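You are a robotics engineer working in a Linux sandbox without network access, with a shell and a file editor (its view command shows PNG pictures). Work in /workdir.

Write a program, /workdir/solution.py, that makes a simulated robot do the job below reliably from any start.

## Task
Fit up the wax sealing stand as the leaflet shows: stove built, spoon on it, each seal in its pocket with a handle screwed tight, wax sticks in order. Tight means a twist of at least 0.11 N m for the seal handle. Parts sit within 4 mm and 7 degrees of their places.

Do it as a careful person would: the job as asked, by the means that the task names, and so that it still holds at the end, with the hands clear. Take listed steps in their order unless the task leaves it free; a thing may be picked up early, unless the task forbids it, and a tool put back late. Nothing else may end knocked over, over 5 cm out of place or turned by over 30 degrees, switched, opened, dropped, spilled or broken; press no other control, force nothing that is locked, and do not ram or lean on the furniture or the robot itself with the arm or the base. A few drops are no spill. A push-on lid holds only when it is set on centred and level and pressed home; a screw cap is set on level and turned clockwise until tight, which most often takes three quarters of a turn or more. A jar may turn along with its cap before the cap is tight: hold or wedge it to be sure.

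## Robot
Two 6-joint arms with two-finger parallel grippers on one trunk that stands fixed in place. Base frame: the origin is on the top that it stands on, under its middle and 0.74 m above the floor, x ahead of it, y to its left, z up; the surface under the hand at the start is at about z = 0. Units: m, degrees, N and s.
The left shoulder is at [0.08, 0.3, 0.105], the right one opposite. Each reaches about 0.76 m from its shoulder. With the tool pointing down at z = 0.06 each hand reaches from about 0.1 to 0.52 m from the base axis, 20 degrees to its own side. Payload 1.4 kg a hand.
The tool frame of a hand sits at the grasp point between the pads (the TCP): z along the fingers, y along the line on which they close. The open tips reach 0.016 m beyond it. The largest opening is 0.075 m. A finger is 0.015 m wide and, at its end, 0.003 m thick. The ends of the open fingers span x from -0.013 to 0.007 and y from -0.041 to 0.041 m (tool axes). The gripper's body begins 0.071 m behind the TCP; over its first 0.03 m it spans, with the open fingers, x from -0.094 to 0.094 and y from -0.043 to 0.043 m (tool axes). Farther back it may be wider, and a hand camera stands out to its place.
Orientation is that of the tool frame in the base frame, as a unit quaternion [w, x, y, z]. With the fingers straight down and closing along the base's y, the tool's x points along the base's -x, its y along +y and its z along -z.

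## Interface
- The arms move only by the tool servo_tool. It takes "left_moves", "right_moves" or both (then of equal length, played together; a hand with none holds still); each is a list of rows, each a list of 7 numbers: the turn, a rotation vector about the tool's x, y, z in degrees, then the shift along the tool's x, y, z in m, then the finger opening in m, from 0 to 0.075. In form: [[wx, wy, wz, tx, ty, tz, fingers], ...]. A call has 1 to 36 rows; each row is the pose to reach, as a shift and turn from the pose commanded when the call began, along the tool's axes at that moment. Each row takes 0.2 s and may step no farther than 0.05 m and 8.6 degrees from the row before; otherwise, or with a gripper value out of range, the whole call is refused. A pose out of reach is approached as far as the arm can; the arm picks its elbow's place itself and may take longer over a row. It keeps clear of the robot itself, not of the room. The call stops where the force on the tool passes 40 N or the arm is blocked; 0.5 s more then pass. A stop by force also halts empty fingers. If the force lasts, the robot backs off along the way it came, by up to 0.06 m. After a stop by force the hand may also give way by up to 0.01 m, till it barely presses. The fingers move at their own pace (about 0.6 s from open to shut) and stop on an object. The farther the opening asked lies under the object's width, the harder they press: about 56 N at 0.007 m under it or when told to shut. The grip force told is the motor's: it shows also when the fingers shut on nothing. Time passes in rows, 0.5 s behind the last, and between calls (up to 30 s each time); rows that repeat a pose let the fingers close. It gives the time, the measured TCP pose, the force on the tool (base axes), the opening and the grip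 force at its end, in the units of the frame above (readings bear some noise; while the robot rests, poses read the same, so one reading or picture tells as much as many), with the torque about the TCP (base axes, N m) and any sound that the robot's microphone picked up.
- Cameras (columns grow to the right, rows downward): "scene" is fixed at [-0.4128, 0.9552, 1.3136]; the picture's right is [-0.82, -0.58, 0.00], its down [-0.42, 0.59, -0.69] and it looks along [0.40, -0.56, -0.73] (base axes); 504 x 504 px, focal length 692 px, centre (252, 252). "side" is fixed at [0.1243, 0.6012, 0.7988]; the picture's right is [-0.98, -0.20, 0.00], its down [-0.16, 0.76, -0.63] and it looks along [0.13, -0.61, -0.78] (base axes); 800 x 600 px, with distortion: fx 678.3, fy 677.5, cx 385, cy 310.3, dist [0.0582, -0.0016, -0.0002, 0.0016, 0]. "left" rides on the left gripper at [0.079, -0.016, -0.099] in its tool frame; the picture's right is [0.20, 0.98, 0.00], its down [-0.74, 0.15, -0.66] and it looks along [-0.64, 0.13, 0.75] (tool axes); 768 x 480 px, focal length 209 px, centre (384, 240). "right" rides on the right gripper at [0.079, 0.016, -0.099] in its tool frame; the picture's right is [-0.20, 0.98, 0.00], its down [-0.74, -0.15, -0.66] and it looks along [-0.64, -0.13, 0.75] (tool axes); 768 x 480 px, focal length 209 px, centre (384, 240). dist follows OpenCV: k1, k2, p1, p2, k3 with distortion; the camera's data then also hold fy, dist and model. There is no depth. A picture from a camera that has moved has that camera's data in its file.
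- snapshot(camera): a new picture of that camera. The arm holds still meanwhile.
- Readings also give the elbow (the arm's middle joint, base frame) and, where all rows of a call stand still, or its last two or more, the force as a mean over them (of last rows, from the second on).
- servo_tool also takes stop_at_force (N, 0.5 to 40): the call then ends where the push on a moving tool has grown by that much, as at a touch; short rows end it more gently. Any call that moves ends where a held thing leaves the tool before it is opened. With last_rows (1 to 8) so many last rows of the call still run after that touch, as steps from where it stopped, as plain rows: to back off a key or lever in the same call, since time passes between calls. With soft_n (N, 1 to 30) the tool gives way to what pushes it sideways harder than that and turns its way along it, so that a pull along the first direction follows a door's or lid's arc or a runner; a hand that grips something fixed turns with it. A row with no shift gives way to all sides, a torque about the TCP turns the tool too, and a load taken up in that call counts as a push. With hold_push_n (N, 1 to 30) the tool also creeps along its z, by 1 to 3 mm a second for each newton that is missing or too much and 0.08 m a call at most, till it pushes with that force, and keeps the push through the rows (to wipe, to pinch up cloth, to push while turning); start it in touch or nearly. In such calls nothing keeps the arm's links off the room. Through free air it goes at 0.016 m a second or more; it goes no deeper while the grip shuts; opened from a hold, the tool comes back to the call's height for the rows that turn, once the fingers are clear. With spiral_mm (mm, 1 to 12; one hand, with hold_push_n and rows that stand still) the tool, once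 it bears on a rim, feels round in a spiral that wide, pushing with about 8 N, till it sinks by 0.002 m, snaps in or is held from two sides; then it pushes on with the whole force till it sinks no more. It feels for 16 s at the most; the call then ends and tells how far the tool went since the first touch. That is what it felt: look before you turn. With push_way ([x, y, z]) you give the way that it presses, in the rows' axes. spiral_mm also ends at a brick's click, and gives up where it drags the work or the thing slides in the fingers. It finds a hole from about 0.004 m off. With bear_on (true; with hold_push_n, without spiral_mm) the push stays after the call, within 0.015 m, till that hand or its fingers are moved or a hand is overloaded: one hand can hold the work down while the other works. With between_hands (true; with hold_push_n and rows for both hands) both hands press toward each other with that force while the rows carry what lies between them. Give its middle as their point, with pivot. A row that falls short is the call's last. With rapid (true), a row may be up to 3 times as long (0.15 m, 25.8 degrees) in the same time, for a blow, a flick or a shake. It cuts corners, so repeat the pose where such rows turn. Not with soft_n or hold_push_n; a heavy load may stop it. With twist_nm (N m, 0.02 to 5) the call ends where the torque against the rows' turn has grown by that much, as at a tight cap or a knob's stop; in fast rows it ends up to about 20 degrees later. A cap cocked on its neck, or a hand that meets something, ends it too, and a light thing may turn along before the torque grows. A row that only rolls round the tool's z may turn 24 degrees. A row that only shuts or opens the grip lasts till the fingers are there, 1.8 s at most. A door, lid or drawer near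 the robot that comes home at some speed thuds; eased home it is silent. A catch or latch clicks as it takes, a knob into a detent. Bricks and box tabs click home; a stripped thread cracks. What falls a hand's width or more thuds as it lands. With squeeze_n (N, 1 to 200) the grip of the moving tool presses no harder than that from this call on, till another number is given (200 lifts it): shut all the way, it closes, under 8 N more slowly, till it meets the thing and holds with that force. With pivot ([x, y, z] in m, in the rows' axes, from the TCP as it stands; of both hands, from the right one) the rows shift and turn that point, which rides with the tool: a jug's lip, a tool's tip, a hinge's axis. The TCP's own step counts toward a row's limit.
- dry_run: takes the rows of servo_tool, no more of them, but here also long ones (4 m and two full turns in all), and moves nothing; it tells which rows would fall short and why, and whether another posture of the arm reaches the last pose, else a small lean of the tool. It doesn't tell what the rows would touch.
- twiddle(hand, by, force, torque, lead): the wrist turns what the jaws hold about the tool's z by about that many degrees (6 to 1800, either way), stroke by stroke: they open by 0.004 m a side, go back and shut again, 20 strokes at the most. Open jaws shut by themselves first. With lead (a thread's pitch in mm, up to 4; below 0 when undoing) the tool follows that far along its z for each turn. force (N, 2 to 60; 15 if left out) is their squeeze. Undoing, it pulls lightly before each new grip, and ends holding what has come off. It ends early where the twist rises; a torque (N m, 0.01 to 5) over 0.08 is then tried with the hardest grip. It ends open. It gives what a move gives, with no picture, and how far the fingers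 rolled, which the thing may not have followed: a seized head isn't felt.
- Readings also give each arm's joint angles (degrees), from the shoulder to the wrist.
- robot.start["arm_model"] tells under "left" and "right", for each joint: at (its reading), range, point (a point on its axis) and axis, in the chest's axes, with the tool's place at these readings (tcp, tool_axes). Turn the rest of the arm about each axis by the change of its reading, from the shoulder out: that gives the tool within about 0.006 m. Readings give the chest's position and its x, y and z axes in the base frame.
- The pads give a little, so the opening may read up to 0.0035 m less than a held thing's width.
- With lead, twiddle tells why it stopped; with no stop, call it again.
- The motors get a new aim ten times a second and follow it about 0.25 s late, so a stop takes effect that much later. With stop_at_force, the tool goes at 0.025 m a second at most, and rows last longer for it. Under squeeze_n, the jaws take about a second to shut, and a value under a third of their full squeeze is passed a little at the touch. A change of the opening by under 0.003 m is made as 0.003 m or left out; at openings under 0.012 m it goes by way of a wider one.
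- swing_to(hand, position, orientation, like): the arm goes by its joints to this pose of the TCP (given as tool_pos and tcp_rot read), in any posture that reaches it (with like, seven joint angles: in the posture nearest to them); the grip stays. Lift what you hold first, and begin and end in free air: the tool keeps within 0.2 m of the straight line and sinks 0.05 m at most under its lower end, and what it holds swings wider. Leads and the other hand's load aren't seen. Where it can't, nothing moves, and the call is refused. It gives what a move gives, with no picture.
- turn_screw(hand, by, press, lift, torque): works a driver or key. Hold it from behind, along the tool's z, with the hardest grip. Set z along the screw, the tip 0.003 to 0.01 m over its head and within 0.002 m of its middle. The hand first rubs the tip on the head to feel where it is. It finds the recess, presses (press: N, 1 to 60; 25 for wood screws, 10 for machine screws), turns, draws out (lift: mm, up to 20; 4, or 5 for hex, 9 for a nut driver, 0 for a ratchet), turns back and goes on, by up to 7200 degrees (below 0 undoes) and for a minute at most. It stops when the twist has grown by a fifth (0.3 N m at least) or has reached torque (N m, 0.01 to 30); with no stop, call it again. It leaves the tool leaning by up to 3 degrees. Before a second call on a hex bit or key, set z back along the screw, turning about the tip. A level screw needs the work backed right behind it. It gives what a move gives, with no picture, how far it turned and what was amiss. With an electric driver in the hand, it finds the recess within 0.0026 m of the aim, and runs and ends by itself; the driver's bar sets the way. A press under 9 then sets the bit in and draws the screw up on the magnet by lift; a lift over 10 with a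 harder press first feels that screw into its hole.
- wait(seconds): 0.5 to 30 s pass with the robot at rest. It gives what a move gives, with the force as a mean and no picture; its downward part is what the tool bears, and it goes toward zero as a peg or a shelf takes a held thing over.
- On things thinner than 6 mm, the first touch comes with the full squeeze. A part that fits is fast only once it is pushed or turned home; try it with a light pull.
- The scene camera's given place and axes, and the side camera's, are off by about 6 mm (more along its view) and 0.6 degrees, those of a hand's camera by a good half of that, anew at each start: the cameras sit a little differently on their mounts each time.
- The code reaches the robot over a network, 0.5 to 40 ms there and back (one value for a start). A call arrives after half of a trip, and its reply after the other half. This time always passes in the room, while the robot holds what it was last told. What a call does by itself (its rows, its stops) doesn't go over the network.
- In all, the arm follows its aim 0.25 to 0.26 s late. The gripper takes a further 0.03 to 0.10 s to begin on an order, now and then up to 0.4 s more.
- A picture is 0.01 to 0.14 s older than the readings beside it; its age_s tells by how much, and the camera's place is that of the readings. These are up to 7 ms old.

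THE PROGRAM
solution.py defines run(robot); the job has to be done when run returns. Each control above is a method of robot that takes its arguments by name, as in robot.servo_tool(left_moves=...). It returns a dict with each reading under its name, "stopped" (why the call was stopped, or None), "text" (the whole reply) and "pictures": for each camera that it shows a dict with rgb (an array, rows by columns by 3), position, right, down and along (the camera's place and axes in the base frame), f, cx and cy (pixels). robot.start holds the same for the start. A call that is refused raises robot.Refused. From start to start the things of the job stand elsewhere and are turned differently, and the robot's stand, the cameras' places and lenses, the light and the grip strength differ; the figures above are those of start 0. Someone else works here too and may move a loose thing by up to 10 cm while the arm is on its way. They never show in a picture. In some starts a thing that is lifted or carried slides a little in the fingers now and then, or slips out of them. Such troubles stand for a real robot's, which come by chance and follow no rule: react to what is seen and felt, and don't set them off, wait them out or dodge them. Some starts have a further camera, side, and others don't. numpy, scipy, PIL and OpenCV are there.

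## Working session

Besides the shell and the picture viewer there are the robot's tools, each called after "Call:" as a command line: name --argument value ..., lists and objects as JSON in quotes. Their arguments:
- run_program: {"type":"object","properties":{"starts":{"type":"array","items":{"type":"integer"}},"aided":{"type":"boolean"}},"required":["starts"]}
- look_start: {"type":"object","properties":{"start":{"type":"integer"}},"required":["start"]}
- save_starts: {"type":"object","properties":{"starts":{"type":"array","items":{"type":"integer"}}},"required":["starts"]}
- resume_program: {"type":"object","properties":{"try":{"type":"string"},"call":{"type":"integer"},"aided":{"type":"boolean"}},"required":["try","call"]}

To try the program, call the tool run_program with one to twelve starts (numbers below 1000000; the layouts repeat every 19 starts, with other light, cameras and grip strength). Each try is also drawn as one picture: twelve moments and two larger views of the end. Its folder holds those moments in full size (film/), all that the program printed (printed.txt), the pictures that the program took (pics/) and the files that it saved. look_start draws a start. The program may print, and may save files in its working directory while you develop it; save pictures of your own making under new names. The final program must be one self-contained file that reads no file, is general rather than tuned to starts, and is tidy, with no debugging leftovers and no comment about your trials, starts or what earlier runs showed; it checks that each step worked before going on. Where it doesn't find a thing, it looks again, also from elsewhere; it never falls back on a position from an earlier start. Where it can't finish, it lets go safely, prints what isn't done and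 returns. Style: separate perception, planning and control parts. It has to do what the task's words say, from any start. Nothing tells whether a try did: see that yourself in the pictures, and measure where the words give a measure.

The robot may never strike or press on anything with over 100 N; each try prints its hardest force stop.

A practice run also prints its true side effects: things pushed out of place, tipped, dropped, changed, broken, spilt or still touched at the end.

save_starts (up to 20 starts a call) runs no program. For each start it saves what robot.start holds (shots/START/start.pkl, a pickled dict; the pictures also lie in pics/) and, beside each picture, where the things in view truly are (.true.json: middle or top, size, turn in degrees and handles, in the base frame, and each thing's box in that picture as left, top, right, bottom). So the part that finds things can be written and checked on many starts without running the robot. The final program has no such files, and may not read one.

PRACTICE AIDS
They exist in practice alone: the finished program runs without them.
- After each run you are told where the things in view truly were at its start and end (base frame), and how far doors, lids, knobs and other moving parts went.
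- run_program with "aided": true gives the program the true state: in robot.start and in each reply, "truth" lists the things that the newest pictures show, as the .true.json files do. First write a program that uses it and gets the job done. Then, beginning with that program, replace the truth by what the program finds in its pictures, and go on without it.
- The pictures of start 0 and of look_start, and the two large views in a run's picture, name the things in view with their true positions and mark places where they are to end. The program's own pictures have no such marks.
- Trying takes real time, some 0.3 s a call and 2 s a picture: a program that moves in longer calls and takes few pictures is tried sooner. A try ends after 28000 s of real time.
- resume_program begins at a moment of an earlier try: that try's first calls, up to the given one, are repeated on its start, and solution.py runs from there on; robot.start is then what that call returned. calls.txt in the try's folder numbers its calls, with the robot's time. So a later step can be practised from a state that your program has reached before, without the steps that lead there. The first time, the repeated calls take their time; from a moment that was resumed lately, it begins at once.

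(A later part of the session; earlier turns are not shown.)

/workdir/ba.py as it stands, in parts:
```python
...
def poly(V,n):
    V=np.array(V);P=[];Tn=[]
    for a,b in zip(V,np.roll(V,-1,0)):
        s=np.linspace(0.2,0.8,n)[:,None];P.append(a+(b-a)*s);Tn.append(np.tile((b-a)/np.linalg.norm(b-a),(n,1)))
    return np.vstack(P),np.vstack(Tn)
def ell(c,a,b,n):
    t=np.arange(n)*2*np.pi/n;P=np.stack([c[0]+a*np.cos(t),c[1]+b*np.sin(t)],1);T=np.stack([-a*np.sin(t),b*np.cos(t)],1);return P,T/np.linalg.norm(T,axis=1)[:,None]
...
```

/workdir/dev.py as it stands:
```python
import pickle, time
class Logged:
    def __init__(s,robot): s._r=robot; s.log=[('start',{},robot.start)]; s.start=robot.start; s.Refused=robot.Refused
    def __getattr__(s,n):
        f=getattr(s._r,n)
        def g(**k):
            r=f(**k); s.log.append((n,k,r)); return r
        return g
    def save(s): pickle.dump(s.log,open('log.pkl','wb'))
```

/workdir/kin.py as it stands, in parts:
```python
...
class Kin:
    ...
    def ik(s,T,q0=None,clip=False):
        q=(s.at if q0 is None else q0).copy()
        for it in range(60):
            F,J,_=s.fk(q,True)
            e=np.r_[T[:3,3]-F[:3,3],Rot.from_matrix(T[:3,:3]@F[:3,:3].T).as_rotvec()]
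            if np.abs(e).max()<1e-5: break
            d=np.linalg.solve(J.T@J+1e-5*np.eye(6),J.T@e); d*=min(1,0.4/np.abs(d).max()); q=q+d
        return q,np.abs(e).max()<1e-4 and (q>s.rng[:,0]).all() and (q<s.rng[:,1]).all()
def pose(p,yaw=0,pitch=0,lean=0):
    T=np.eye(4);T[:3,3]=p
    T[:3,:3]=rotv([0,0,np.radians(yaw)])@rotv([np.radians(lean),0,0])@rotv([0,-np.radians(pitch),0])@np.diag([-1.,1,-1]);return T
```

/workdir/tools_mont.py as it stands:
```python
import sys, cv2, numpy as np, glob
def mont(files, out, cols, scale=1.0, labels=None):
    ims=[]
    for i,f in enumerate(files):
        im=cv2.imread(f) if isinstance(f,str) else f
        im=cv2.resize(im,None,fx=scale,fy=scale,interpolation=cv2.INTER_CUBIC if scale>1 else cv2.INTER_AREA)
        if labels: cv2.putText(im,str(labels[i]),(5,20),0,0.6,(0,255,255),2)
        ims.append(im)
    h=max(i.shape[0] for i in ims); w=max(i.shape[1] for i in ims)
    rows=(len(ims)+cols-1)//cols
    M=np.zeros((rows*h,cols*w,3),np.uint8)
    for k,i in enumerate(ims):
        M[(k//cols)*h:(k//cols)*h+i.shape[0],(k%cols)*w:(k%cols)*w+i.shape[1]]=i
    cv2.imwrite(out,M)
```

```bash
cd /workdir
python3 - <<'E'
from tools_mont import *
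import pickle
ims=[];lab=[]
for i in range(19):
    s=pickle.load(open(f'shots/{i}/start.pkl','rb'))
    for h in ['left','right']:
        im=s['pictures'][h]['rgb']
        g=np.log(im.astype(np.float32)+8)
        n=np.median(np.abs(g[...,1]-cv2.GaussianBlur(g[...,1],(0,0),1.0))[330:470,10:200])
        print(i,h,round(float(n),4),im[20:150,400:470].reshape(-1,3).mean(0).round(),end=' | ')
    print()
    h='right' if i%2 else 'left'
    im=s['pictures'][h]['rgb'][:260,200:600,::-1]
    ims.append(im.copy());lab.append(i)
mont(ims[:16],'tmp/m.png',4,1.0,lab)
E
```

```text
0 left 0.011 [ 78. 103. 129.] | 0 right 0.0069 [ 91. 111. 119.] | 
1 left 0.0069 [ 90. 112. 141.] | 1 right 0.0039 [85. 87. 92.] | 
2 left 0.0064 [ 88. 105. 118.] | 2 right 0.0045 [89. 90. 96.] | 
3 left 0.0091 [156. 165. 165.] | 3 right 0.0053 [115. 139. 151.] | 
4 left 0.0149 [ 99. 124. 152.] | 4 right 0.0055 [83. 80. 85.] | 
5 left 0.0078 [159. 168. 172.] | 5 right 0.0036 [116. 140. 158.] | 
6 left 0.0089 [168. 175. 182.] | 6 right 0.0025 [ 82.  90. 101.] | 
7 left 0.0122 [117. 151. 187.] | 7 right 0.007 [ 94. 109. 125.] | 
8 left 0.0077 [ 92. 122. 151.] | 8 right 0.0033 [73. 73. 82.] | 
9 left 0.0106 [ 71.  88. 106.] | 9 right 0.0059 [89. 83. 94.] | 
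10 left 0.006 [125. 137. 147.] | 10 right 0.0023 [ 93. 110. 120.] | 
11 left 0.0141 [106. 131. 165.] | 11 right 0.0055 [106. 122. 140.] | 
12 left 0.0072 [210. 205. 197.] | 12 right 0.0041 [76. 65. 60.] | 
13 left 0.0042 [164. 164. 171.] | 13 right 0.0027 [ 83. 102. 123.] | 
14 left 0.0106 [102. 118. 128.] | 14 right 0.0078 [ 96. 111. 123.] | 
15 left 0.0109 [132. 149. 169.] | 15 right 0.005 [ 99. 115. 125.] | 
16 left 0.0051 [103. 126. 149.] | 16 right 0.0034 [89. 84. 88.] | 
17 left 0.0092 [103. 130. 156.] | 17 right 0.0038 [104. 102. 116.] | 
18 left 0.0107 [119. 149. 178.] | 18 right 0.0059 [ 96. 117. 138.] | 
```

View /workdir/tmp/m.png

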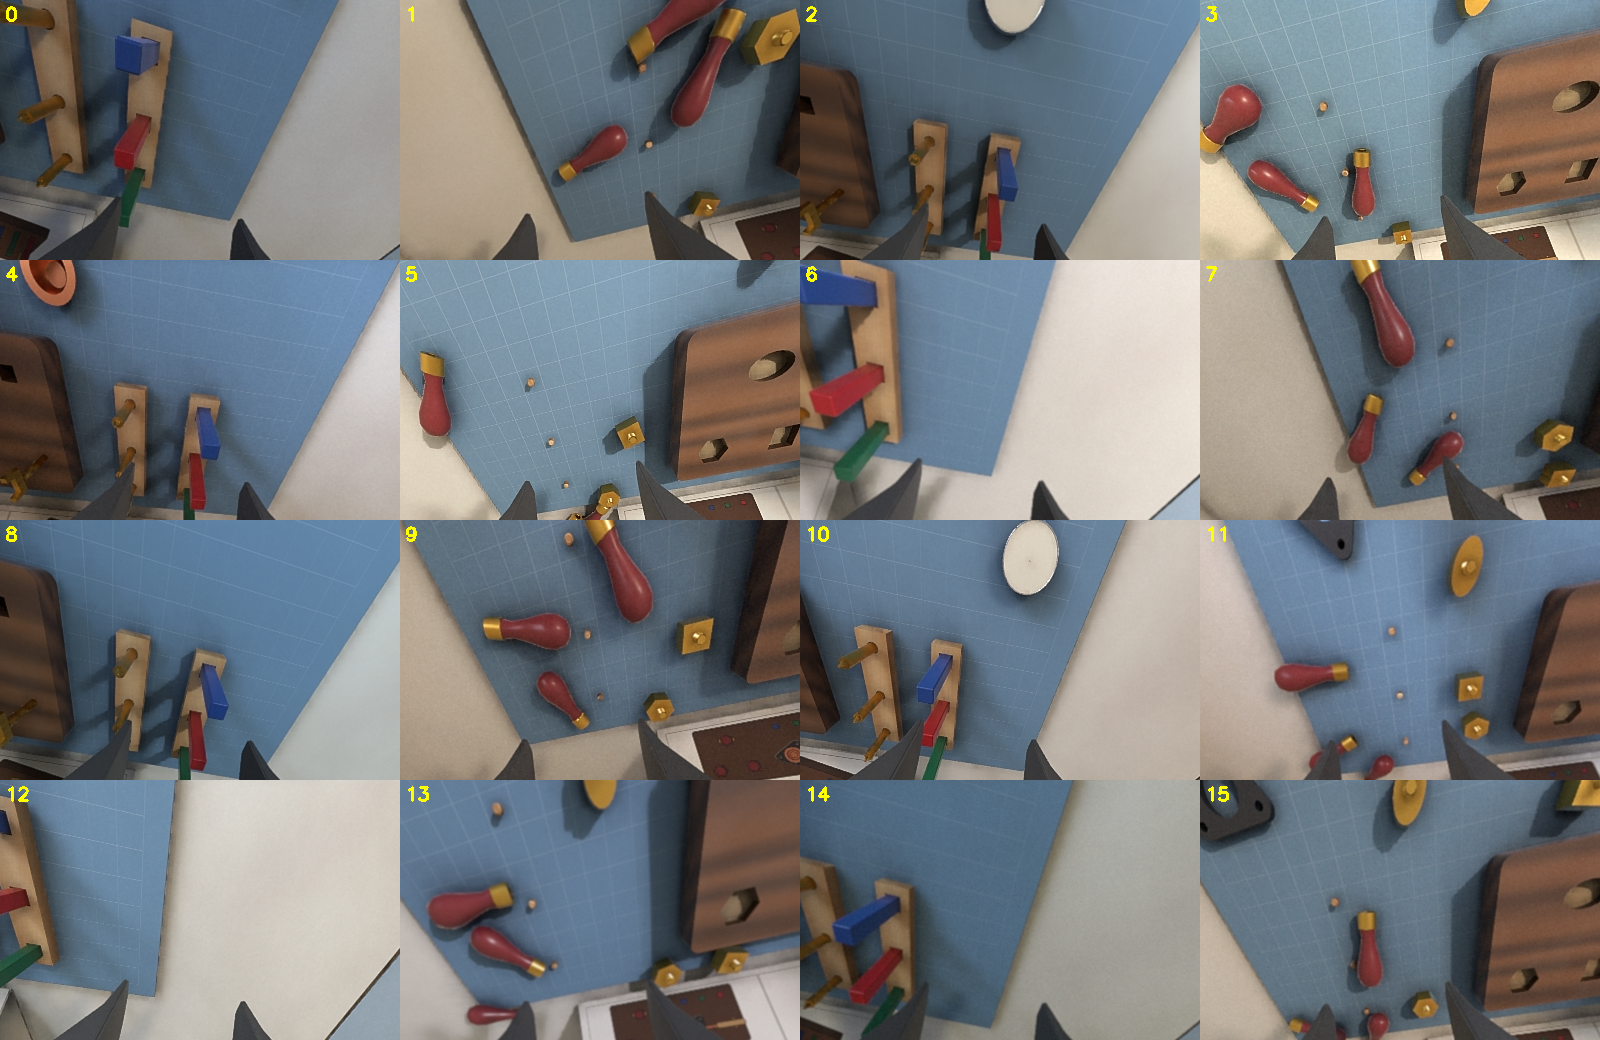

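```bash
cd /workdir; cat > solution.py <<'E'
import sys; sys.path.insert(0,'/workdir')
from kin import *
from dev import Logged
def meas(r,h):
    T=np.eye(4);T[:3,3]=r[h+'_tool_pos'];T[:3,:3]=Rot.from_quat(r[h+'_tcp_rot'],scalar_first=True).as_matrix();return T
def run(robot):
    robot=Logged(robot); H=('left','right')
    S=np.array([t['centre'] for t in robot.start['truth'] if t['name']=='sealing stand'][0])
    cmd={h:meas(robot.start,h) for h in H}
    K={h:Kin(robot.start['arm_model'][h]) for h in H}
    def go(Ts,op):
        n=3;Ds={}
        for h in H:
            D=np.linalg.inv(cmd[h])@Ts[h]; w=Rot.from_matrix(D[:3,:3]).as_rotvec(degrees=True);Ds[h]=(w,D[:3,3])
            n=int(max(n,np.ceil(np.linalg.norm(D[:3,3])/0.03),np.ceil(np.linalg.norm(w)/7)))
        a={}
        for h in H:
            w,t=Ds[h];rows=[[float(x) for x in (*(w*k/n),*(t*k/n),op)] for k in range(1,n+1)]; a[h+'_moves']=rows+rows[-1:]; cmd[h]=Ts[h]
        r=robot.servo_tool(**a)
    rng=np.random.default_rng(int(abs(S[0]*1e3+S[1]*1e4)))
    def sample(h,side):
        sg=1 if h=='left' else -1
        while True:
            y=rng.uniform(*side[h]); x=rng.uniform(0.22,S[0]+0.02); z=rng.uniform(0.135,0.17) if (h=='left' or y>S[1]+0.03) else rng.uniform(0.09,0.15)
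            az=np.degrees(np.arctan2(y-sg*0.3,x-0.06))
            T=pose([x,y,z],az+np.clip(rng.normal()*30,-70,70),rng.uniform(-12,38),rng.normal()*5)
            q,ok=K[h].ik(T)
            if ok and (q>K[h].rng[:,0]+0.06).all() and (q<K[h].rng[:,1]-0.06).all(): return T
    for k in range(36):
        side={'left':(S[1]-0.02,S[1]+0.12),'right':(S[1]-0.36,S[1]-0.3)} if k<18 else {'left':(S[1]+0.22,S[1]+0.3),'right':(S[1]-0.2,S[1]-0.06)}
        op=[.075,.075,.04,.02,.008,0][k%6]
        if k%3==2:
            Ts={h:cmd[h].copy() for h in H}
            for h in H: Ts[h][:3,3]+=rng.normal(size=3)*[.008,.008,.003]
        else: Ts={h:sample(h,side) for h in H}
        go(Ts,op)
        for h in H: robot.snapshot(camera=h)
        if k%4==0: robot.snapshot(camera='side')
    robot.save()
E
```

```text
(no output)
```

Call:
run_program --starts '[0,1,6,14]' --aided true

```text
start 0: the program ran to its end; ended at 81 s after 117 calls; force stops 0; side effects: none; picture: runs/005_start0/film.png
truly, at the start (base frame, m): tea light middle [0.249, 0.32, 0.016], turned -78.0 degrees; stove leg middle [0.327, 0.19, 0.044], turned -90.0 degrees; stove leg middle [0.372, 0.19, 0.044], turned -90.0 degrees; stove leg middle [0.417, 0.19, 0.044], turned -90.0 degrees; stove plate middle [0.158, 0.071, 0.013], turned -123.0 degrees; melting spoon middle [0.125, -0.116, 0.011], turned -111.0 degrees; square seal middle [0.294, -0.182, 0.023], turned 8.0 degrees; hexagon seal middle [0.448, -0.206, 0.023], turned 130.0 degrees; oval seal middle [0.285, -0.228, 0.023], turned 86.0 degrees; sealing wax stick middle [0.372, 0.255, 0.054], turned -90.0 degrees; sealing wax stick middle [0.417, 0.255, 0.054], turned -90.0 degrees; sealing wax stick middle [0.327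, 0.255, 0.054], turned -90.0 degrees; seal handle middle [0.424, -0.344, 0.02], turned 30.0 degrees; seal handle middle [0.47, -0.294, 0.016], turned -48.0 degrees; seal handle middle [0.265, -0.371, 0.02], turned -54.0 degrees; sealing stand middle [0.357, -0.01, 0.051], turned -90.0 degrees
truly, at the end (base frame, m): tea light middle [0.249, 0.32, 0.016], turned -78.0 degrees; stove leg middle [0.327, 0.19, 0.044], turned -90.0 degrees; stove leg middle [0.372, 0.19, 0.044], turned -90.0 degrees; stove leg middle [0.417, 0.19, 0.044], turned -90.0 degrees; stove plate middle [0.158, 0.071, 0.013], turned -123.0 degrees; melting spoon middle [0.125, -0.116, 0.011], turned -111.0 degrees; square seal middle [0.294, -0.182, 0.023], turned 8.0 degrees; hexagon seal middle [0.448, -0.206, 0.023], turned 130.0 degrees; oval seal middle [0.285, -0.228, 0.023], turned 86.0 degrees; sealing wax stick middle [0.372, 0.255, 0.054], turned -90.0 degrees; sealing wax stick middle [0.417, 0.255, 0.054], turned -90.0 degrees; sealing wax stick middle [0.327, 0.255, 0.054], turned -90.0 degrees; seal handle middle [0.424, -0.344, 0.02], turned 30.0 degrees; seal handle middle [0.47, -0.294, 0.016], turned -48.0 degrees; seal handle middle [0.265, -0.371, 0.02], turned -54.0 degrees; sealing stand middle [0.357, -0.01, 0.051], turned -90.0 degrees

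start 1: the program ran to its end; ended at 82 s after 117 calls; force stops 0; side effects: none; picture: runs/005_start1/film.png
truly, at the start (base frame, m): tea light middle [0.244, 0.298, 0.016], turned 16.0 degrees; stove leg middle [0.377, 0.24, 0.044], turned -90.0 degrees; stove leg middle [0.422, 0.24, 0.044], turned -90.0 degrees; stove leg middle [0.467, 0.24, 0.044], turned -90.0 degrees; stove plate middle [0.169, 0.055, 0.011], turned -57.0 degrees; melting spoon middle [0.286, 0.18, 0.016], turned 105.0 degrees; square seal middle [0.492, -0.175, 0.023], turned -112.0 degrees; hexagon seal middle [0.357, -0.14, 0.023], turned -150.0 degrees; oval seal middle [0.309, -0.152, 0.023], turned 70.0 degrees; sealing wax stick middle [0.422, 0.305, 0.054], turned -90.0 degrees; sealing wax stick middle [0.467, 0.305, 0.054], turned -90.0 degrees; sealing wax stick middle [0.377, 0.305, 0.054], turned -90.0 degrees; seal handle middle [0.398, -0.285, 0.021], turned -71.0 degrees; seal handle middle [0.366, -0.186, 0.021], turned 148.0 degrees; seal handle middle [0.324, -0.204, 0.021], turned -70.0 degrees; sealing stand middle [0.407, 0.04, 0.051], turned -90.0 degrees
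truly, at the end (base frame, m): tea light middle [0.244, 0.298, 0.016], turned 16.0 degrees; stove leg middle [0.377, 0.24, 0.044], turned -90.0 degrees; stove leg middle [0.422, 0.24, 0.044], turned -90.0 degrees; stove leg middle [0.467, 0.24, 0.044], turned -90.0 degrees; stove plate middle [0.169, 0.055, 0.011], turned -57.0 degrees; melting spoon middle [0.286, 0.18, 0.016], turned 105.0 degrees; square seal middle [0.492, -0.175, 0.023], turned -112.0 degrees; hexagon seal middle [0.357, -0.14, 0.023], turned -150.0 degrees; oval seal middle [0.309, -0.152, 0.023], turned 70.0 degrees; sealing wax stick middle [0.422, 0.305, 0.054], turned -90.0 degrees; sealing wax stick middle [0.467, 0.305, 0.054], turned -90.0 degrees; sealing wax stick middle [0.377, 0.305, 0.054], turned -90.0 degrees; seal handle middle [0.398, -0.285, 0.021], turned -71.0 degrees; seal handle middle [0.366, -0.186, 0.021], turned 148.0 degrees; seal handle middle [0.324, -0.204, 0.021], turned -70.0 degrees; sealing stand middle [0.407, 0.04, 0.051], turned -90.0 degrees

start 6: the program ran to its end; ended at 75 s after 117 calls; force stops 0; side effects: none; picture: runs/005_start6/film.png
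truly, at the start (base frame, m): tea light middle [0.23, -0.067, 0.016], turned -52.0 degrees; stove leg middle [0.327, 0.14, 0.044], turned -90.0 degrees; stove leg middle [0.372, 0.14, 0.044], turned -90.0 degrees; stove leg middle [0.417, 0.14, 0.044], turned -90.0 degrees; stove plate middle [0.145, -0.109, 0.013], turned 63.0 degrees; melting spoon middle [0.191, 0.07, 0.016], turned -162.0 degrees; square seal middle [0.453, -0.109, 0.023], turned -4.0 degrees; hexagon seal middle [0.449, -0.274, 0.023], turned 78.0 degrees; oval seal middle [0.274, -0.26, 0.023], turned -33.0 degrees; sealing wax stick middle [0.372, 0.205, 0.054], turned -90.0 degrees; sealing wax stick middle [0.417, 0.205, 0.054], turned -90.0 degrees; sealing wax stick middle [0.327, 0.205, 0.054], turned -90.0 degrees; seal handle middle [0.339, -0.285, 0.021], turned -139.0 degrees; seal handle middle [0.368, -0.4, 0.021], turned 46.0 degrees; seal handle middle [0.3, -0.387, 0.021], turned 75.0 degrees; sealing stand middle [0.357, -0.06, 0.051], turned -90.0 degrees
truly, at the end (base frame, m): tea light middle [0.23, -0.067, 0.016], turned -52.0 degrees; stove leg middle [0.327, 0.14, 0.044], turned -90.0 degrees; stove leg middle [0.372, 0.14, 0.044], turned -90.0 degrees; stove leg middle [0.417, 0.14, 0.044], turned -90.0 degrees; stove plate middle [0.145, -0.109, 0.013], turned 63.0 degrees; melting spoon middle [0.191, 0.07, 0.016], turned -162.0 degrees; square seal middle [0.453, -0.109, 0.023], turned -4.0 degrees; hexagon seal middle [0.449, -0.274, 0.023], turned 78.0 degrees; oval seal middle [0.274, -0.26, 0.023], turned -33.0 degrees; sealing wax stick middle [0.372, 0.205, 0.054], turned -90.0 degrees; sealing wax stick middle [0.417, 0.205, 0.054], turned -90.0 degrees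; sealing wax stick middle [0.327, 0.205, 0.054], turned -90.0 degrees; seal handle middle [0.339, -0.285, 0.021], turned -139.0 degrees; seal handle middle [0.368, -0.4, 0.021], turned 46.0 degrees; seal handle middle [0.3, -0.387, 0.021], turned 75.0 degrees; blue work board middle [0.297, -0.06, 0.013], turned -90.0 degrees

start 14: the program ran to its end; ended at 74 s after 117 calls; force stops 0; side effects: none; picture: runs/005_start14/film.png
truly, at the start (base frame, m): tea light middle [0.176, 0.056, 0.014], turned 31.0 degrees; stove leg middle [0.377, 0.14, 0.044], turned -90.0 degrees; stove leg middle [0.422, 0.14, 0.044], turned -90.0 degrees; stove leg middle [0.467, 0.14, 0.044], turned -90.0 degrees; stove plate middle [0.245, -0.291, 0.013], turned -123.0 degrees; melting spoon middle [0.173, -0.123, 0.007], turned -94.0 degrees; square seal middle [0.325, -0.267, 0.023], turned -104.0 degrees; hexagon seal middle [0.298, -0.219, 0.023], turned -88.0 degrees; oval seal middle [0.481, -0.283, 0.023], turned 63.0 degrees; sealing wax stick middle [0.422, 0.205, 0.054], turned -90.0 degrees; sealing wax stick middle [0.467, 0.205, 0.054], turned -90.0 degrees; sealing wax stick middle [0.377, 0.205, 0.054], turned -90.0 degrees; seal handle middle [0.315, -0.363, 0.02], turned -158.0 degrees; seal handle middle [0.312, -0.421, 0.02], turned -79.0 degrees; seal handle middle [0.467, -0.391, 0.02], turned -63.0 degrees; sealing stand middle [0.407, -0.06, 0.051], turned -90.0 degrees
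truly, at the end (base frame, m): tea light middle [0.176, 0.056, 0.014], turned 31.0 degrees; stove leg middle [0.377, 0.14, 0.044], turned -90.0 degrees; stove leg middle [0.422, 0.14, 0.044], turned -90.0 degrees; stove leg middle [0.467, 0.14, 0.044], turned -90.0 degrees; stove plate middle [0.245, -0.291, 0.013], turned -123.0 degrees; melting spoon middle [0.173, -0.123, 0.007], turned -94.0 degrees; square seal middle [0.325, -0.267, 0.023], turned -104.0 degrees; hexagon seal middle [0.298, -0.219, 0.023], turned -88.0 degrees; oval seal middle [0.481, -0.283, 0.023], turned 63.0 degrees; sealing wax stick middle [0.422, 0.205, 0.054], turned -90.0 degrees; sealing wax stick middle [0.467, 0.205, 0.054], turned -90.0 degrees; sealing wax stick middle [0.377, 0.205, 0.054], turned -90.0 degrees; seal handle middle [0.315, -0.363, 0.02], turned -158.0 degrees; seal handle middle [0.312, -0.421, 0.02], turned -79.0 degrees; seal handle middle [0.467, -0.391, 0.02], turned -63.0 degrees; blue work board middle [0.347, -0.06, 0.013], turned -90.0 degrees
```

```bash
cd /workdir
python3 - <<'E'
import pickle,cv2,numpy as np
from tools_mont import *
L=pickle.load(open('runs/005_start6/log.pkl','rb'))
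seen=set()
for n,k,r in L:
    for t in r.get('truth',[]):
        if t['name'] not in seen: seen.add(t['name']); print(t)
ims=[];side=[]
for n,k,r in L:
    if n=='servo_tool': last=r
    if n=='snapshot' and k['camera']=='right': ims.append((last['right_opening'],r['pictures']['right']['rgb'][...,::-1]))
    if n=='snapshot' and k['camera']=='side': side.append(r['pictures']['side']['rgb'][...,::-1])
print([i[0] for i in ims[:6]])
sel=[ims[i][1][180:480,210:570] for i in (18,20,22,23)]
sel=[np.clip(s*1.6,0,255).astype(np.uint8) for s in sel]
mont(sel,'tmp/m.png',2,2.2)
L=pickle.load(open('runs/005_start1/log.pkl','rb'))
side=[r['pictures']['side']['rgb'][0:450,150:750,::-1] for n,k,r in L if n=='snapshot' and k['camera']=='side']
mont([np.clip(s*1.3,0,255).astype(np.uint8) for s in side[:6]],'tmp/m2.png',3,0.9)
E
```

```text
{'name': 'tea light', 'centre': [0.23, -0.067, 0.016], 'size': [0.038, 0.038, 0.014], 'yaw': -52.0, 'tilt': 0, 'foot_top_z': [0.009, 0.024]}
{'name': 'stove leg', 'centre': [0.327, 0.14, 0.044], 'size': [0.008, 0.008, 0.069], 'yaw': -90.0, 'tilt': 0, 'foot_top_z': [0.009, 0.078]}
{'name': 'stove plate', 'centre': [0.145, -0.109, 0.013], 'size': [0.055, 0.061, 0.008], 'yaw': 63.0, 'tilt': 0, 'foot_top_z': [0.009, 0.017]}
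{'name': 'melting spoon', 'centre': [0.191, 0.07, 0.016], 'size': [0.119, 0.034, 0.018], 'yaw': -162.0, 'tilt': 4, 'foot_top_z': [0.003, 0.029]}
{'name': 'square seal', 'centre': [0.453, -0.109, 0.023], 'size': [0.022, 0.022, 0.027], 'yaw': -4.0, 'tilt': 0, 'foot_top_z': [0.009, 0.036]}
{'name': 'hexagon seal', 'centre': [0.449, -0.274, 0.023], 'size': [0.029, 0.025, 0.027], 'yaw': 78.0, 'tilt': 0, 'foot_top_z': [0.009, 0.036]}
{'name': 'oval seal', 'centre': [0.274, -0.26, 0.023], 'size': [0.033, 0.02, 0.027], 'yaw': -33.0, 'tilt': 0, 'foot_top_z': [0.009, 0.036]}
{'name': 'sealing wax stick', 'centre': [0.372, 0.205, 0.054], 'size': [0.011, 0.011, 0.09], 'yaw': -90.0, 'tilt': 0, 'foot_top_z': [0.009, 0.099]}
{'name': 'seal handle', 'centre': [0.339, -0.285, 0.021], 'size': [0.026, 0.026, 0.071], 'yaw': -139.0, 'tilt': 85, 'foot_top_z': [0.005, 0.037]}
{'name': 'sealing stand', 'centre': [0.357, -0.06, 0.051], 'size': [0.28, 0.136, 0.084], 'yaw': -90.0, 'tilt': 0, 'foot_top_z': [0.009, 0.093]}
{'name': 'blue work board', 'centre': [0.297, -0.06, 0.013], 'size': [0.76, 0.33, 0.025], 'yaw': -90.0, 'tilt': 0, 'foot_top_z': [0.0, 0.025]}
[0.0749, 0.0749, 0.04, 0.0198, 0.008, 0.0]
```

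View /workdir/tmp/m.png

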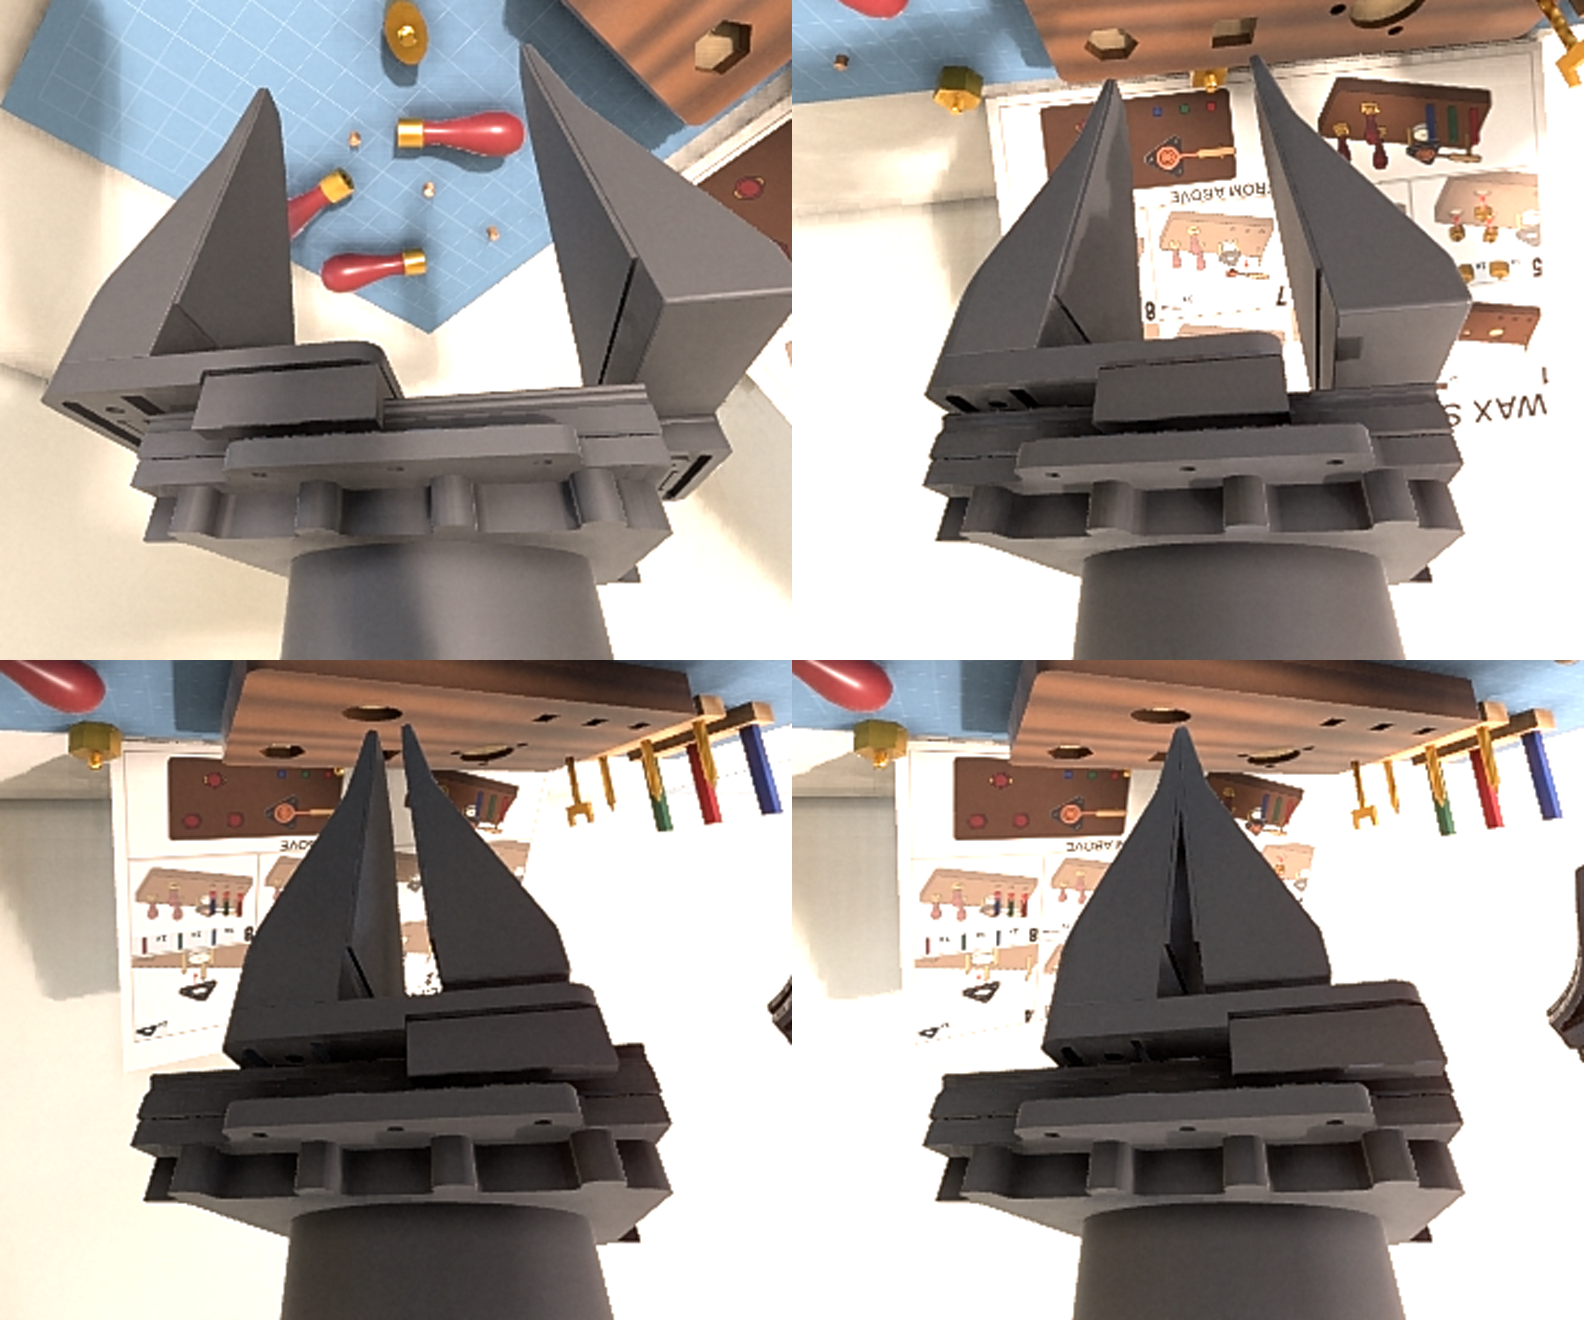

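View /workdir/tmp/m2.png

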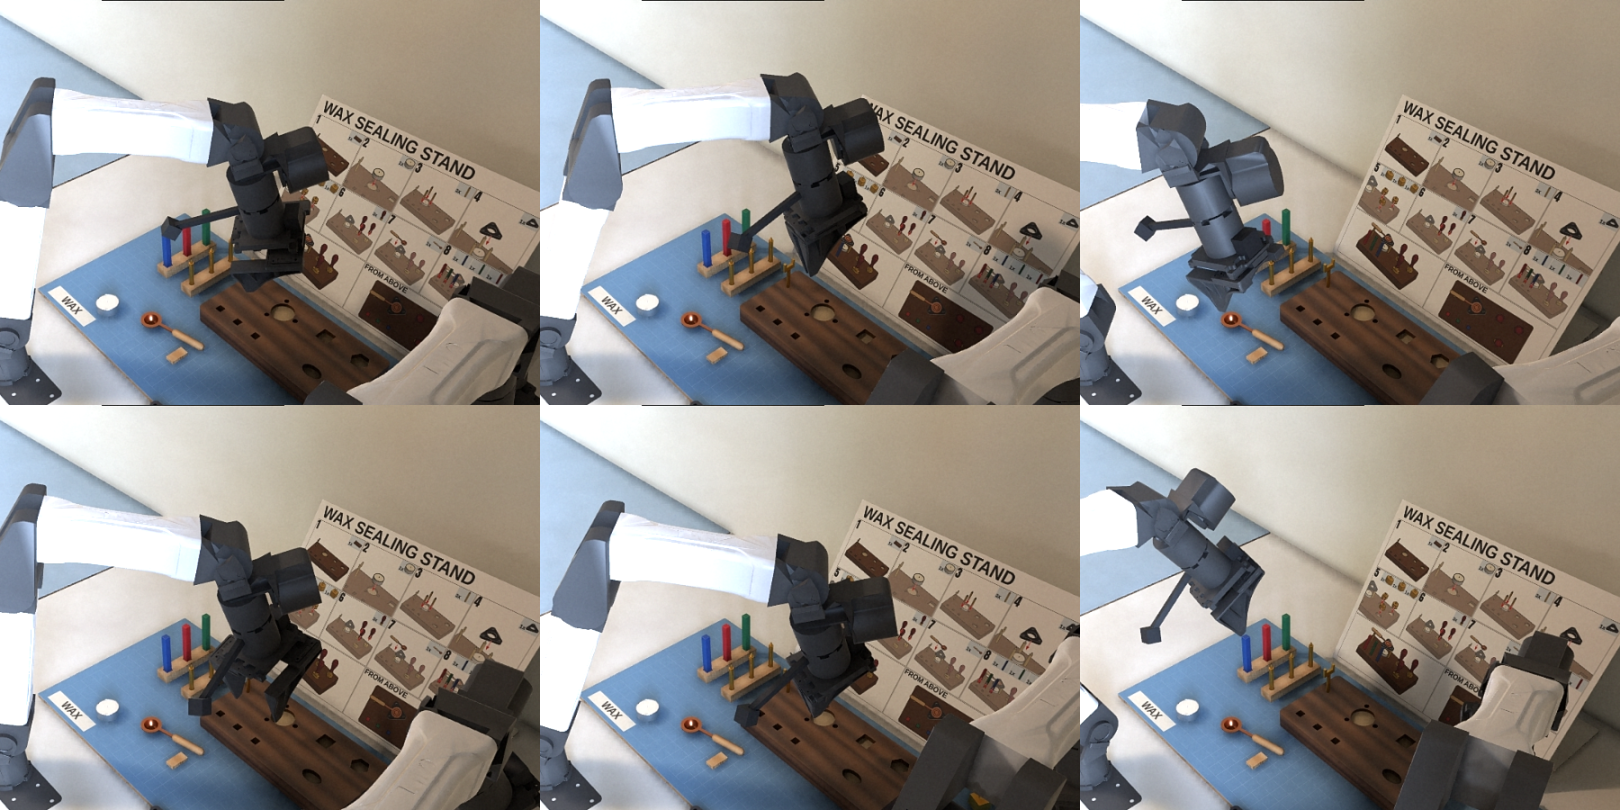

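```bash
cd /workdir
cat > loc0.py <<'E'
import numpy as np, cv2, pickle
from scipy.spatial.transform import Rotation as Rot
def rotv(v): return cv2.Rodrigues(np.asarray(v,float))[0]
def rvec(R): return Rot.from_matrix(R).as_rotvec()
def camT(c):
    T=np.eye(4);T[:3,:3]=Rot.from_matrix(np.array([c['right'],c['down'],c['along']]).T).as_matrix();T[:3,3]=c['position'];return T
def pert(T,x):
    U=T.copy();U[:3,:3]=rotv(x[3:6])@T[:3,:3];U[:3,3]=T[:3,3]+x[:3];return U
def diff(U,T): return np.r_[U[:3,3]-T[:3,3],rvec(U[:3,:3]@T[:3,:3].T)]
from ba import poly, ell
def lift(f,z): return np.c_[f[0],np.full(len(f[0]),z)],np.c_[f[1],np.zeros(len(f[0]))]
SQ=np.array([[1,1],[-1,1],[-1,-1],[1,-1.]])
def seg(a,b,step):
    a=np.array(a,float);b=np.array(b,float);n=int(np.linalg.norm(b-a)/step);s=(np.arange(n)+.5)[:,None]/n
    return a+(b-a)*s,np.tile((b-a)/np.linalg.norm(b-a),(n,1))
def build():
    F=[ell((.025,.04),.0195,.0195,24)]+[ell((.025+.0265*np.cos(a),.04+.0265*np.sin(a)),.004,.004,8) for a in np.radians([-90,30,150])]
    F+=[poly(SQ*.0113+[.036,-.04],4)];a=np.radians(30+60*np.arange(6));F+=[poly(np.stack([np.cos(a),np.sin(a)],1)*.015+[.036,-.106],3),ell((-.032,-.073),.0103,.0167,18)]
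    F+=[poly(SQ*.0058+[-.044,.072+k*.04],3) for k in(-1,0,1)]
    E=[lift(f,.039)+(0,) for f in F]
    E+=[lift(seg(a,b,.008),.039)+(1,) for a,b in [((.068,-.13),(.068,.13)),((.058,.14),(-.058,.14)),((-.068,.13),(-.068,-.13)),((-.058,-.14),(.058,-.14))]]
    E+=[lift(seg(a,b,.012),.009)+(2,) for a,b in [((.105,-.38),(.105,.38)),((.105,.38),(-.225,.38)),((-.225,.38),(-.225,-.38)),((-.225,-.38),(.105,-.38))]]
    P=np.vstack([e[0] for e in E]);T=np.vstack([e[1] for e in E]);k=np.concatenate([[e[2]]*len(e[0]) for e in E])
    G=[];GT=[]
    for x in np.arange(-.21,.1,.02):
        for y in np.arange(-.36,.37,.02):
            if y<.35: G.append([x,y+.01,.009]);GT.append([0,1,0])
            if x<.08: G.append([x+.01,y,.009]);GT.append([1,0,0])
    return P,T,k,np.array(G),np.array(GT,float)
EP,ET,EK,GP,GT=build()
F=208.7;C=np.array([383.5,239.5])
class Pic:
    def __init__(s,c,h,op):
        s.img=cv2.GaussianBlur(c['rgb'].astype(np.float32),(0,0),.6);I=s.img
        s.blueness=(I[...,2]-I[...,0])/(I.sum(2)/3+10)
        s.grey=np.log(I[...,0]+I[...,1]+16)
        s.free=np.ones((480,768),np.uint8)
        Tc=np.eye(4);sg=1 if h=='right' else -1
        Tc[:3,:3]=Rot.from_matrix(np.array([[-.2*sg,.98,0],[-.74,-.15*sg,-.66],[-.64,-.13*sg,.75]]).T).as_matrix();Tc[:3,3]=[.079,.016*sg,-.099]
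        s.mount=Tc
        for g in (-1,1):
            V=np.array([[.006,0,.018],[.006,.003,.018],[-.004,0,.018],[-.005,0,-.065],[-.005,.036,-.065],[-.06,0,-.065],[-.06,.036,-.065]]);V[:,1]=g*(V[:,1]+op/2)
            cv2.fillConvexPoly(s.free,cv2.convexHull(proj(Tc,V)[0].round().astype(np.int32)),0)
        s.free[335:,220:550]=0
        s.free=cv2.erode(s.free,np.ones((13,13)))
        s.mat=cv2.erode((s.blueness>.12).astype(np.uint8),np.ones((7,7)))&s.free
def proj(T,P):
    d=(P-T[:3,3])@T[:3,:3];z=np.maximum(d[:,2],1e-3);return F*d[:,:2]/z[:,None]+C,z
def look(m,u):
    ui=u.round().astype(int);ok=(ui[:,0]>5)&(ui[:,0]<762)&(ui[:,1]>5)&(ui[:,1]<474);ok[ok]=m[ui[ok,1],ui[ok,0]]>0;return ok
def frames(T,P,Tn):
    u,z=proj(T,P);t=(proj(T,P+Tn*1e-4)[0]-u)/1e-4;sc=np.linalg.norm(t,axis=1)+1e-9;t=t/sc[:,None];return u,t,np.stack([t[:,1],-t[:,0]],1),sc,z
def profile(img,u,t,n,s,along):
    q=(u[:,None,None]+t[:,None,None]*along[:,:,None,None]+n[:,None,None]*s[None,None,:,None]).astype(np.float32)
    N,A,S,_=q.shape;v=cv2.remap(img,q.reshape(N,A*S,2),None,cv2.INTER_LINEAR,borderMode=cv2.BORDER_REPLICATE)
    return v.reshape(N,A,S,-1).mean(1)
def peak(s,g):
    k=np.clip(g.argmax(1),1,g.shape[1]-2);i=np.arange(len(g));a,b,c=g[i,k-1],g[i,k],g[i,k+1]
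    d=0.5*(a-c)/np.minimum(a-2*b+c,-1e-9);return s[k]+np.clip(d,-1,1)*0.5,np.where((b>=a)&(b>=c),b,0)
def behind_stand(T,P):
    c=T[:3,3];Q=c+(P-c)*((c[2]-.039)/np.maximum(c[2]-P[:,2],1e-3))[:,None]
    return (P[:,2]<.03)&(((np.abs(Q[:,0])<.07)&(np.abs(Q[:,1])<.142))|((np.abs(P[:,0])<.07)&(np.abs(P[:,1])<.142)))
def observe(pic,T,r):
    out=[]
    u,t,n,sc,z=frames(T,EP,ET);dist=np.linalg.norm(EP-T[:3,3],axis=1)
    ok=look(pic.free,u)&(z>.02)&(dist<.4)&~behind_stand(T,EP)&((T[2,3]-EP[:,2])>.2*dist)
    ok&=(EK!=1)|(((T[:2,3]-EP[:,:2])*np.stack([ET[:,1],-ET[:,0]],1)).sum(1)<0)
    i=np.where(ok)[0];s=np.arange(-r-1,r+1.01,.5)
    if len(i):
        pr=profile(pic.img,u[i],t[i],n[i],s,np.tile([-.8,0,.8],(len(i),1)))
        g=np.linalg.norm(pr[:,2:]-pr[:,:-2],axis=2)/(pr.mean((1,2))[:,None]+15)
        pb=profile(pic.blueness,u[i],t[i],n[i],s,np.tile([-.8,0,.8],(len(i),1)))[...,0]
        g=np.where((EK[i]==2)[:,None],2*np.abs(pb[:,2:]-pb[:,:-2]),g)
        d,b=peak(s[1:-1],g);out.append((EP[i],u[i]+n[i]*d[:,None],n[i],b>.08,EK[i]))
    u,t,n,sc,z=frames(T,GP,GT);dist=np.linalg.norm(GP-T[:3,3],axis=1)
    across=np.abs(((proj(T,GP+GT[:,[1,0,2]]*.02)[0]-u)*n).sum(1))
    i=np.where(look(pic.mat,u)&(z>.02)&(dist<.35)&(across>max(8,2*r)))[0]
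    if len(i):
        s=np.arange(-r-2.5,r+2.51,.5);pr=profile(pic.grey,u[i],t[i],n[i],s,sc[i,None]*np.linspace(-.0075,.0075,11))[...,0]
        g=np.minimum(pr[:,4:-4]-pr[:,:-8],pr[:,4:-4]-pr[:,8:])*.5+.25*(2*pr[:,4:-4]-pr[:,:-8]-pr[:,8:]);d,b=peak(s[4:-4],g)
        out.append((GP[i],u[i]+n[i]*d[:,None],n[i],(b>.006)&(b<.2),np.full(len(i),3)))
    if not out: return None
    return [np.concatenate(x) for x in zip(*out)]
def linear(T,P,obs,n):
    D=P-T[:3,3];d=D@T[:3,:3];z=d[:,2:];r=((F*d[:,:2]/z+C-obs)*n).sum(1)
    G=np.c_[n,-(n*d[:,:2]/z).sum(1)]*(F/z)@T[:3,:3].T
    return r,-np.c_[G,np.cross(D,G)]
def refine(pic,T,T0,Pinv,ranges):
    for r in ranges:
        o=observe(pic,T,r)
        if o is None: return T,0,None,{}
        P,obs,n,ok,k=o
        for sc in (r/2,r/4,r/6) :
            e,J=linear(T,P,obs,n);sc=max(sc,.4);w=ok/(1+(e/sc)**2)**(2 if sc<1 else 1)/(max(sc,.6))**2
            H=J.T@(J*w[:,None])+Pinv;T=pert(T,-np.linalg.solve(H,J.T@(w*e)+Pinv@diff(T,T0)))
    e,J=linear(T,P,obs,n);good=ok&(np.abs(e)<.7)
    return T,good,H,{a:(int(good[k==a].sum()),int((k==a).sum())) for a in range(4)},np.median(np.abs(e[good])) if good.any() else 9
def localize(pic,T0,cov,tries=1,rng=np.random.default_rng(0)):
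    Pinv=np.linalg.inv(cov);best=None
    for k in range(tries):
        T=T0 if k==0 else pert(T0,rng.multivariate_normal(np.zeros(6),cov))
        o=refine(pic,T,T0,Pinv,(8,6,4,3,3))
        if len(o)<5: continue
        d=diff(o[0],T0);st=o[3];score=2*(st[0][0]+st[1][0]+st[2][0])+st[3][0]-2*d@Pinv@d
        if best is None or score>best[0]: best=(score,k)+o
    return best
E
cat > loc_run.py <<'E'
from loc0 import *
import sys,time
np.set_printoptions(linewidth=200,suppress=True,precision=2)
for run in sys.argv[1:]:
    L=pickle.load(open(f'runs/{run}/log.pkl','rb'))
    S=np.array([t['centre'] for t in L[0][2]['truth'] if t['name']=='sealing stand'][0])*[1,1,0]
    out=[]
    for j,(n,k,r) in enumerate(L):
        if n=='servo_tool': last=r
        if n=='snapshot' and k['camera']!='side':
            h=k['camera'];c=r['pictures'][h];T0=camT(c);T0[:3,3]-=S;t=time.time()
            pic=Pic(c,h,last[h+'_opening']);b=localize(pic,T0,np.diag([.006]*3+[.03]*3)**2,25)
            if b is None: print(j,'fail');continue
            d=diff(b[2],T0)
            out.append(dict(j=j,h=h,T0=T0,T=b[2],H=b[4],st=b[5],q=np.array(last[h+'_joint angles'])[[0,1,3,4,5,6]],r={k:v for k,v in last.items() if k!='truth'},S=S))
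            if j<40 and run==sys.argv[1]: print(j,h,b[1],b[5],round(b[6],2),d[:3]*1e3,np.degrees(d[3:]),round(time.time()-t,2))
    pickle.dump((L[0][2]['arm_model'],out),open(f'tmp/loc_{run}.pkl','wb'))
E
export OMP_NUM_THREADS=1; (python3 loc_run.py 005_start1 005_start14 > tmp/l1.txt &) ; python3 loc_run.py 005_start6 005_start0
```

```text
2 left 18 {0: (80, 133), 1: (68, 69), 2: (23, 36), 3: (57, 84)} 0.25 [-2.42 -6.84 -2.32] [ 0.95 -2.19  1.26] 0.33
3 right 15 {0: (50, 52), 1: (8, 15), 2: (31, 36), 3: (198, 217)} 0.09 [-2.06  0.07 -2.8 ] [ 0.2  -1.32 -1.15] 0.35
6 left 4 {0: (84, 136), 1: (52, 58), 2: (4, 18), 3: (107, 157)} 0.16 [-0.82 -6.69 -4.48] [-0.28 -1.86  1.07] 0.35
7 right 7 {0: (44, 50), 1: (3, 10), 2: (31, 32), 3: (176, 200)} 0.13 [-2.76 -0.35 -1.99] [ 0.46 -1.34 -1.43] 0.32
9 left 9 {0: (74, 131), 1: (53, 57), 2: (4, 17), 3: (99, 157)} 0.14 [-0.64 -6.23 -4.66] [-0.39 -1.93  1.17] 0.36
10 right 23 {0: (51, 60), 1: (6, 11), 2: (31, 34), 3: (181, 218)} 0.11 [-2.17 -0.41 -1.95] [ 0.6  -1.34 -1.15] 0.34
12 left 21 {0: (83, 136), 1: (48, 52), 2: (7, 18), 3: (120, 176)} 0.14 [-1.33 -7.29 -5.39] [-0.55 -1.98  1.34] 0.36
13 right 20 {0: (0, 0), 1: (0, 0), 2: (26, 50), 3: (168, 177)} 0.1 [-1.77 -0.57  0.91] [ 0.6  -0.88 -0.88] 0.3
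15 left 1 {0: (83, 112), 1: (48, 52), 2: (26, 34), 3: (30, 52)} 0.18 [-2.87 -8.05 -4.1 ] [ 0.26 -2.26  1.22] 0.28
16 right 0 {0: (0, 0), 1: (0, 0), 2: (7, 42), 3: (109, 115)} 0.15 [-1.51 -0.43  1.07] [ 0.62 -1.12 -0.99] 0.25
19 left 18 {0: (80, 114), 1: (48, 52), 2: (23, 34), 3: (30, 52)} 0.2 [-2.06 -7.38 -3.81] [ 0.32 -2.15  1.25] 0.29
20 right 0 {0: (0, 0), 1: (0, 0), 2: (16, 40), 3: (99, 102)} 0.22 [-1.62 -0.11  0.76] [ 0.39 -1.2  -0.94] 0.23
22 left 13 {0: (71, 130), 1: (20, 29), 2: (11, 26), 3: (104, 156)} 0.19 [-0.72 -6.55 -3.3 ] [ 0.08 -1.75  1.23] 0.34
23 right 5 {0: (0, 0), 1: (0, 0), 2: (29, 42), 3: (180, 189)} 0.06 [-1.38 -0.75 -3.48] [-0.55 -1.27 -1.2 ] 0.3
25 left 0 {0: (104, 136), 1: (26, 57), 2: (11, 14), 3: (67, 115)} 0.27 [-0.31 -6.22 -1.92] [ 0.33 -1.56  1.46] 0.32
26 right 4 {0: (0, 0), 1: (4, 4), 2: (37, 45), 3: (137, 142)} 0.1 [-2.7  -2.46 -1.46] [ 0.08 -0.92 -1.37] 0.27
28 left 2 {0: (95, 136), 1: (48, 52), 2: (4, 16), 3: (88, 135)} 0.22 [-0.31 -7.04 -3.03] [ 0.3  -1.59  1.4 ] 0.33
29 right 3 {0: (5, 5), 1: (6, 6), 2: (34, 48), 3: (143, 146)} 0.1 [-2.53 -1.91 -1.57] [ 0.1  -0.9  -1.42] 0.29
32 left 0 {0: (36, 44), 1: (27, 33), 2: (15, 31), 3: (176, 268)} 0.14 [-0.75 -5.75 -6.98] [-0.41 -2.34  0.82] 0.37
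33 right 18 {0: (0, 0), 1: (0, 0), 2: (35, 48), 3: (155, 157)} 0.08 [-2.91 -2.7  -1.09] [-0.07 -0.83 -0.94] 0.27
35 left 3 {0: (91, 136), 1: (40, 46), 2: (6, 18), 3: (70, 123)} 0.18 [-1.97 -7.04 -4.08] [ 0.07 -2.16  1.  ] 0.32
36 right 24 {0: (12, 15), 1: (4, 6), 2: (15, 39), 3: (195, 208)} 0.09 [-1.43 -0.86 -1.47] [ 0.46 -1.2  -1.53] 0.29
38 left 22 {0: (82, 136), 1: (38, 59), 2: (8, 18), 3: (91, 148)} 0.2 [-0.41 -6.39 -4.28] [-0.   -2.04  1.19] 0.34
39 right 14 {0: (15, 17), 1: (6, 6), 2: (14, 39), 3: (197, 209)} 0.1 [-1.71 -1.18 -1.72] [ 0.42 -1.17 -1.31] 0.29
```

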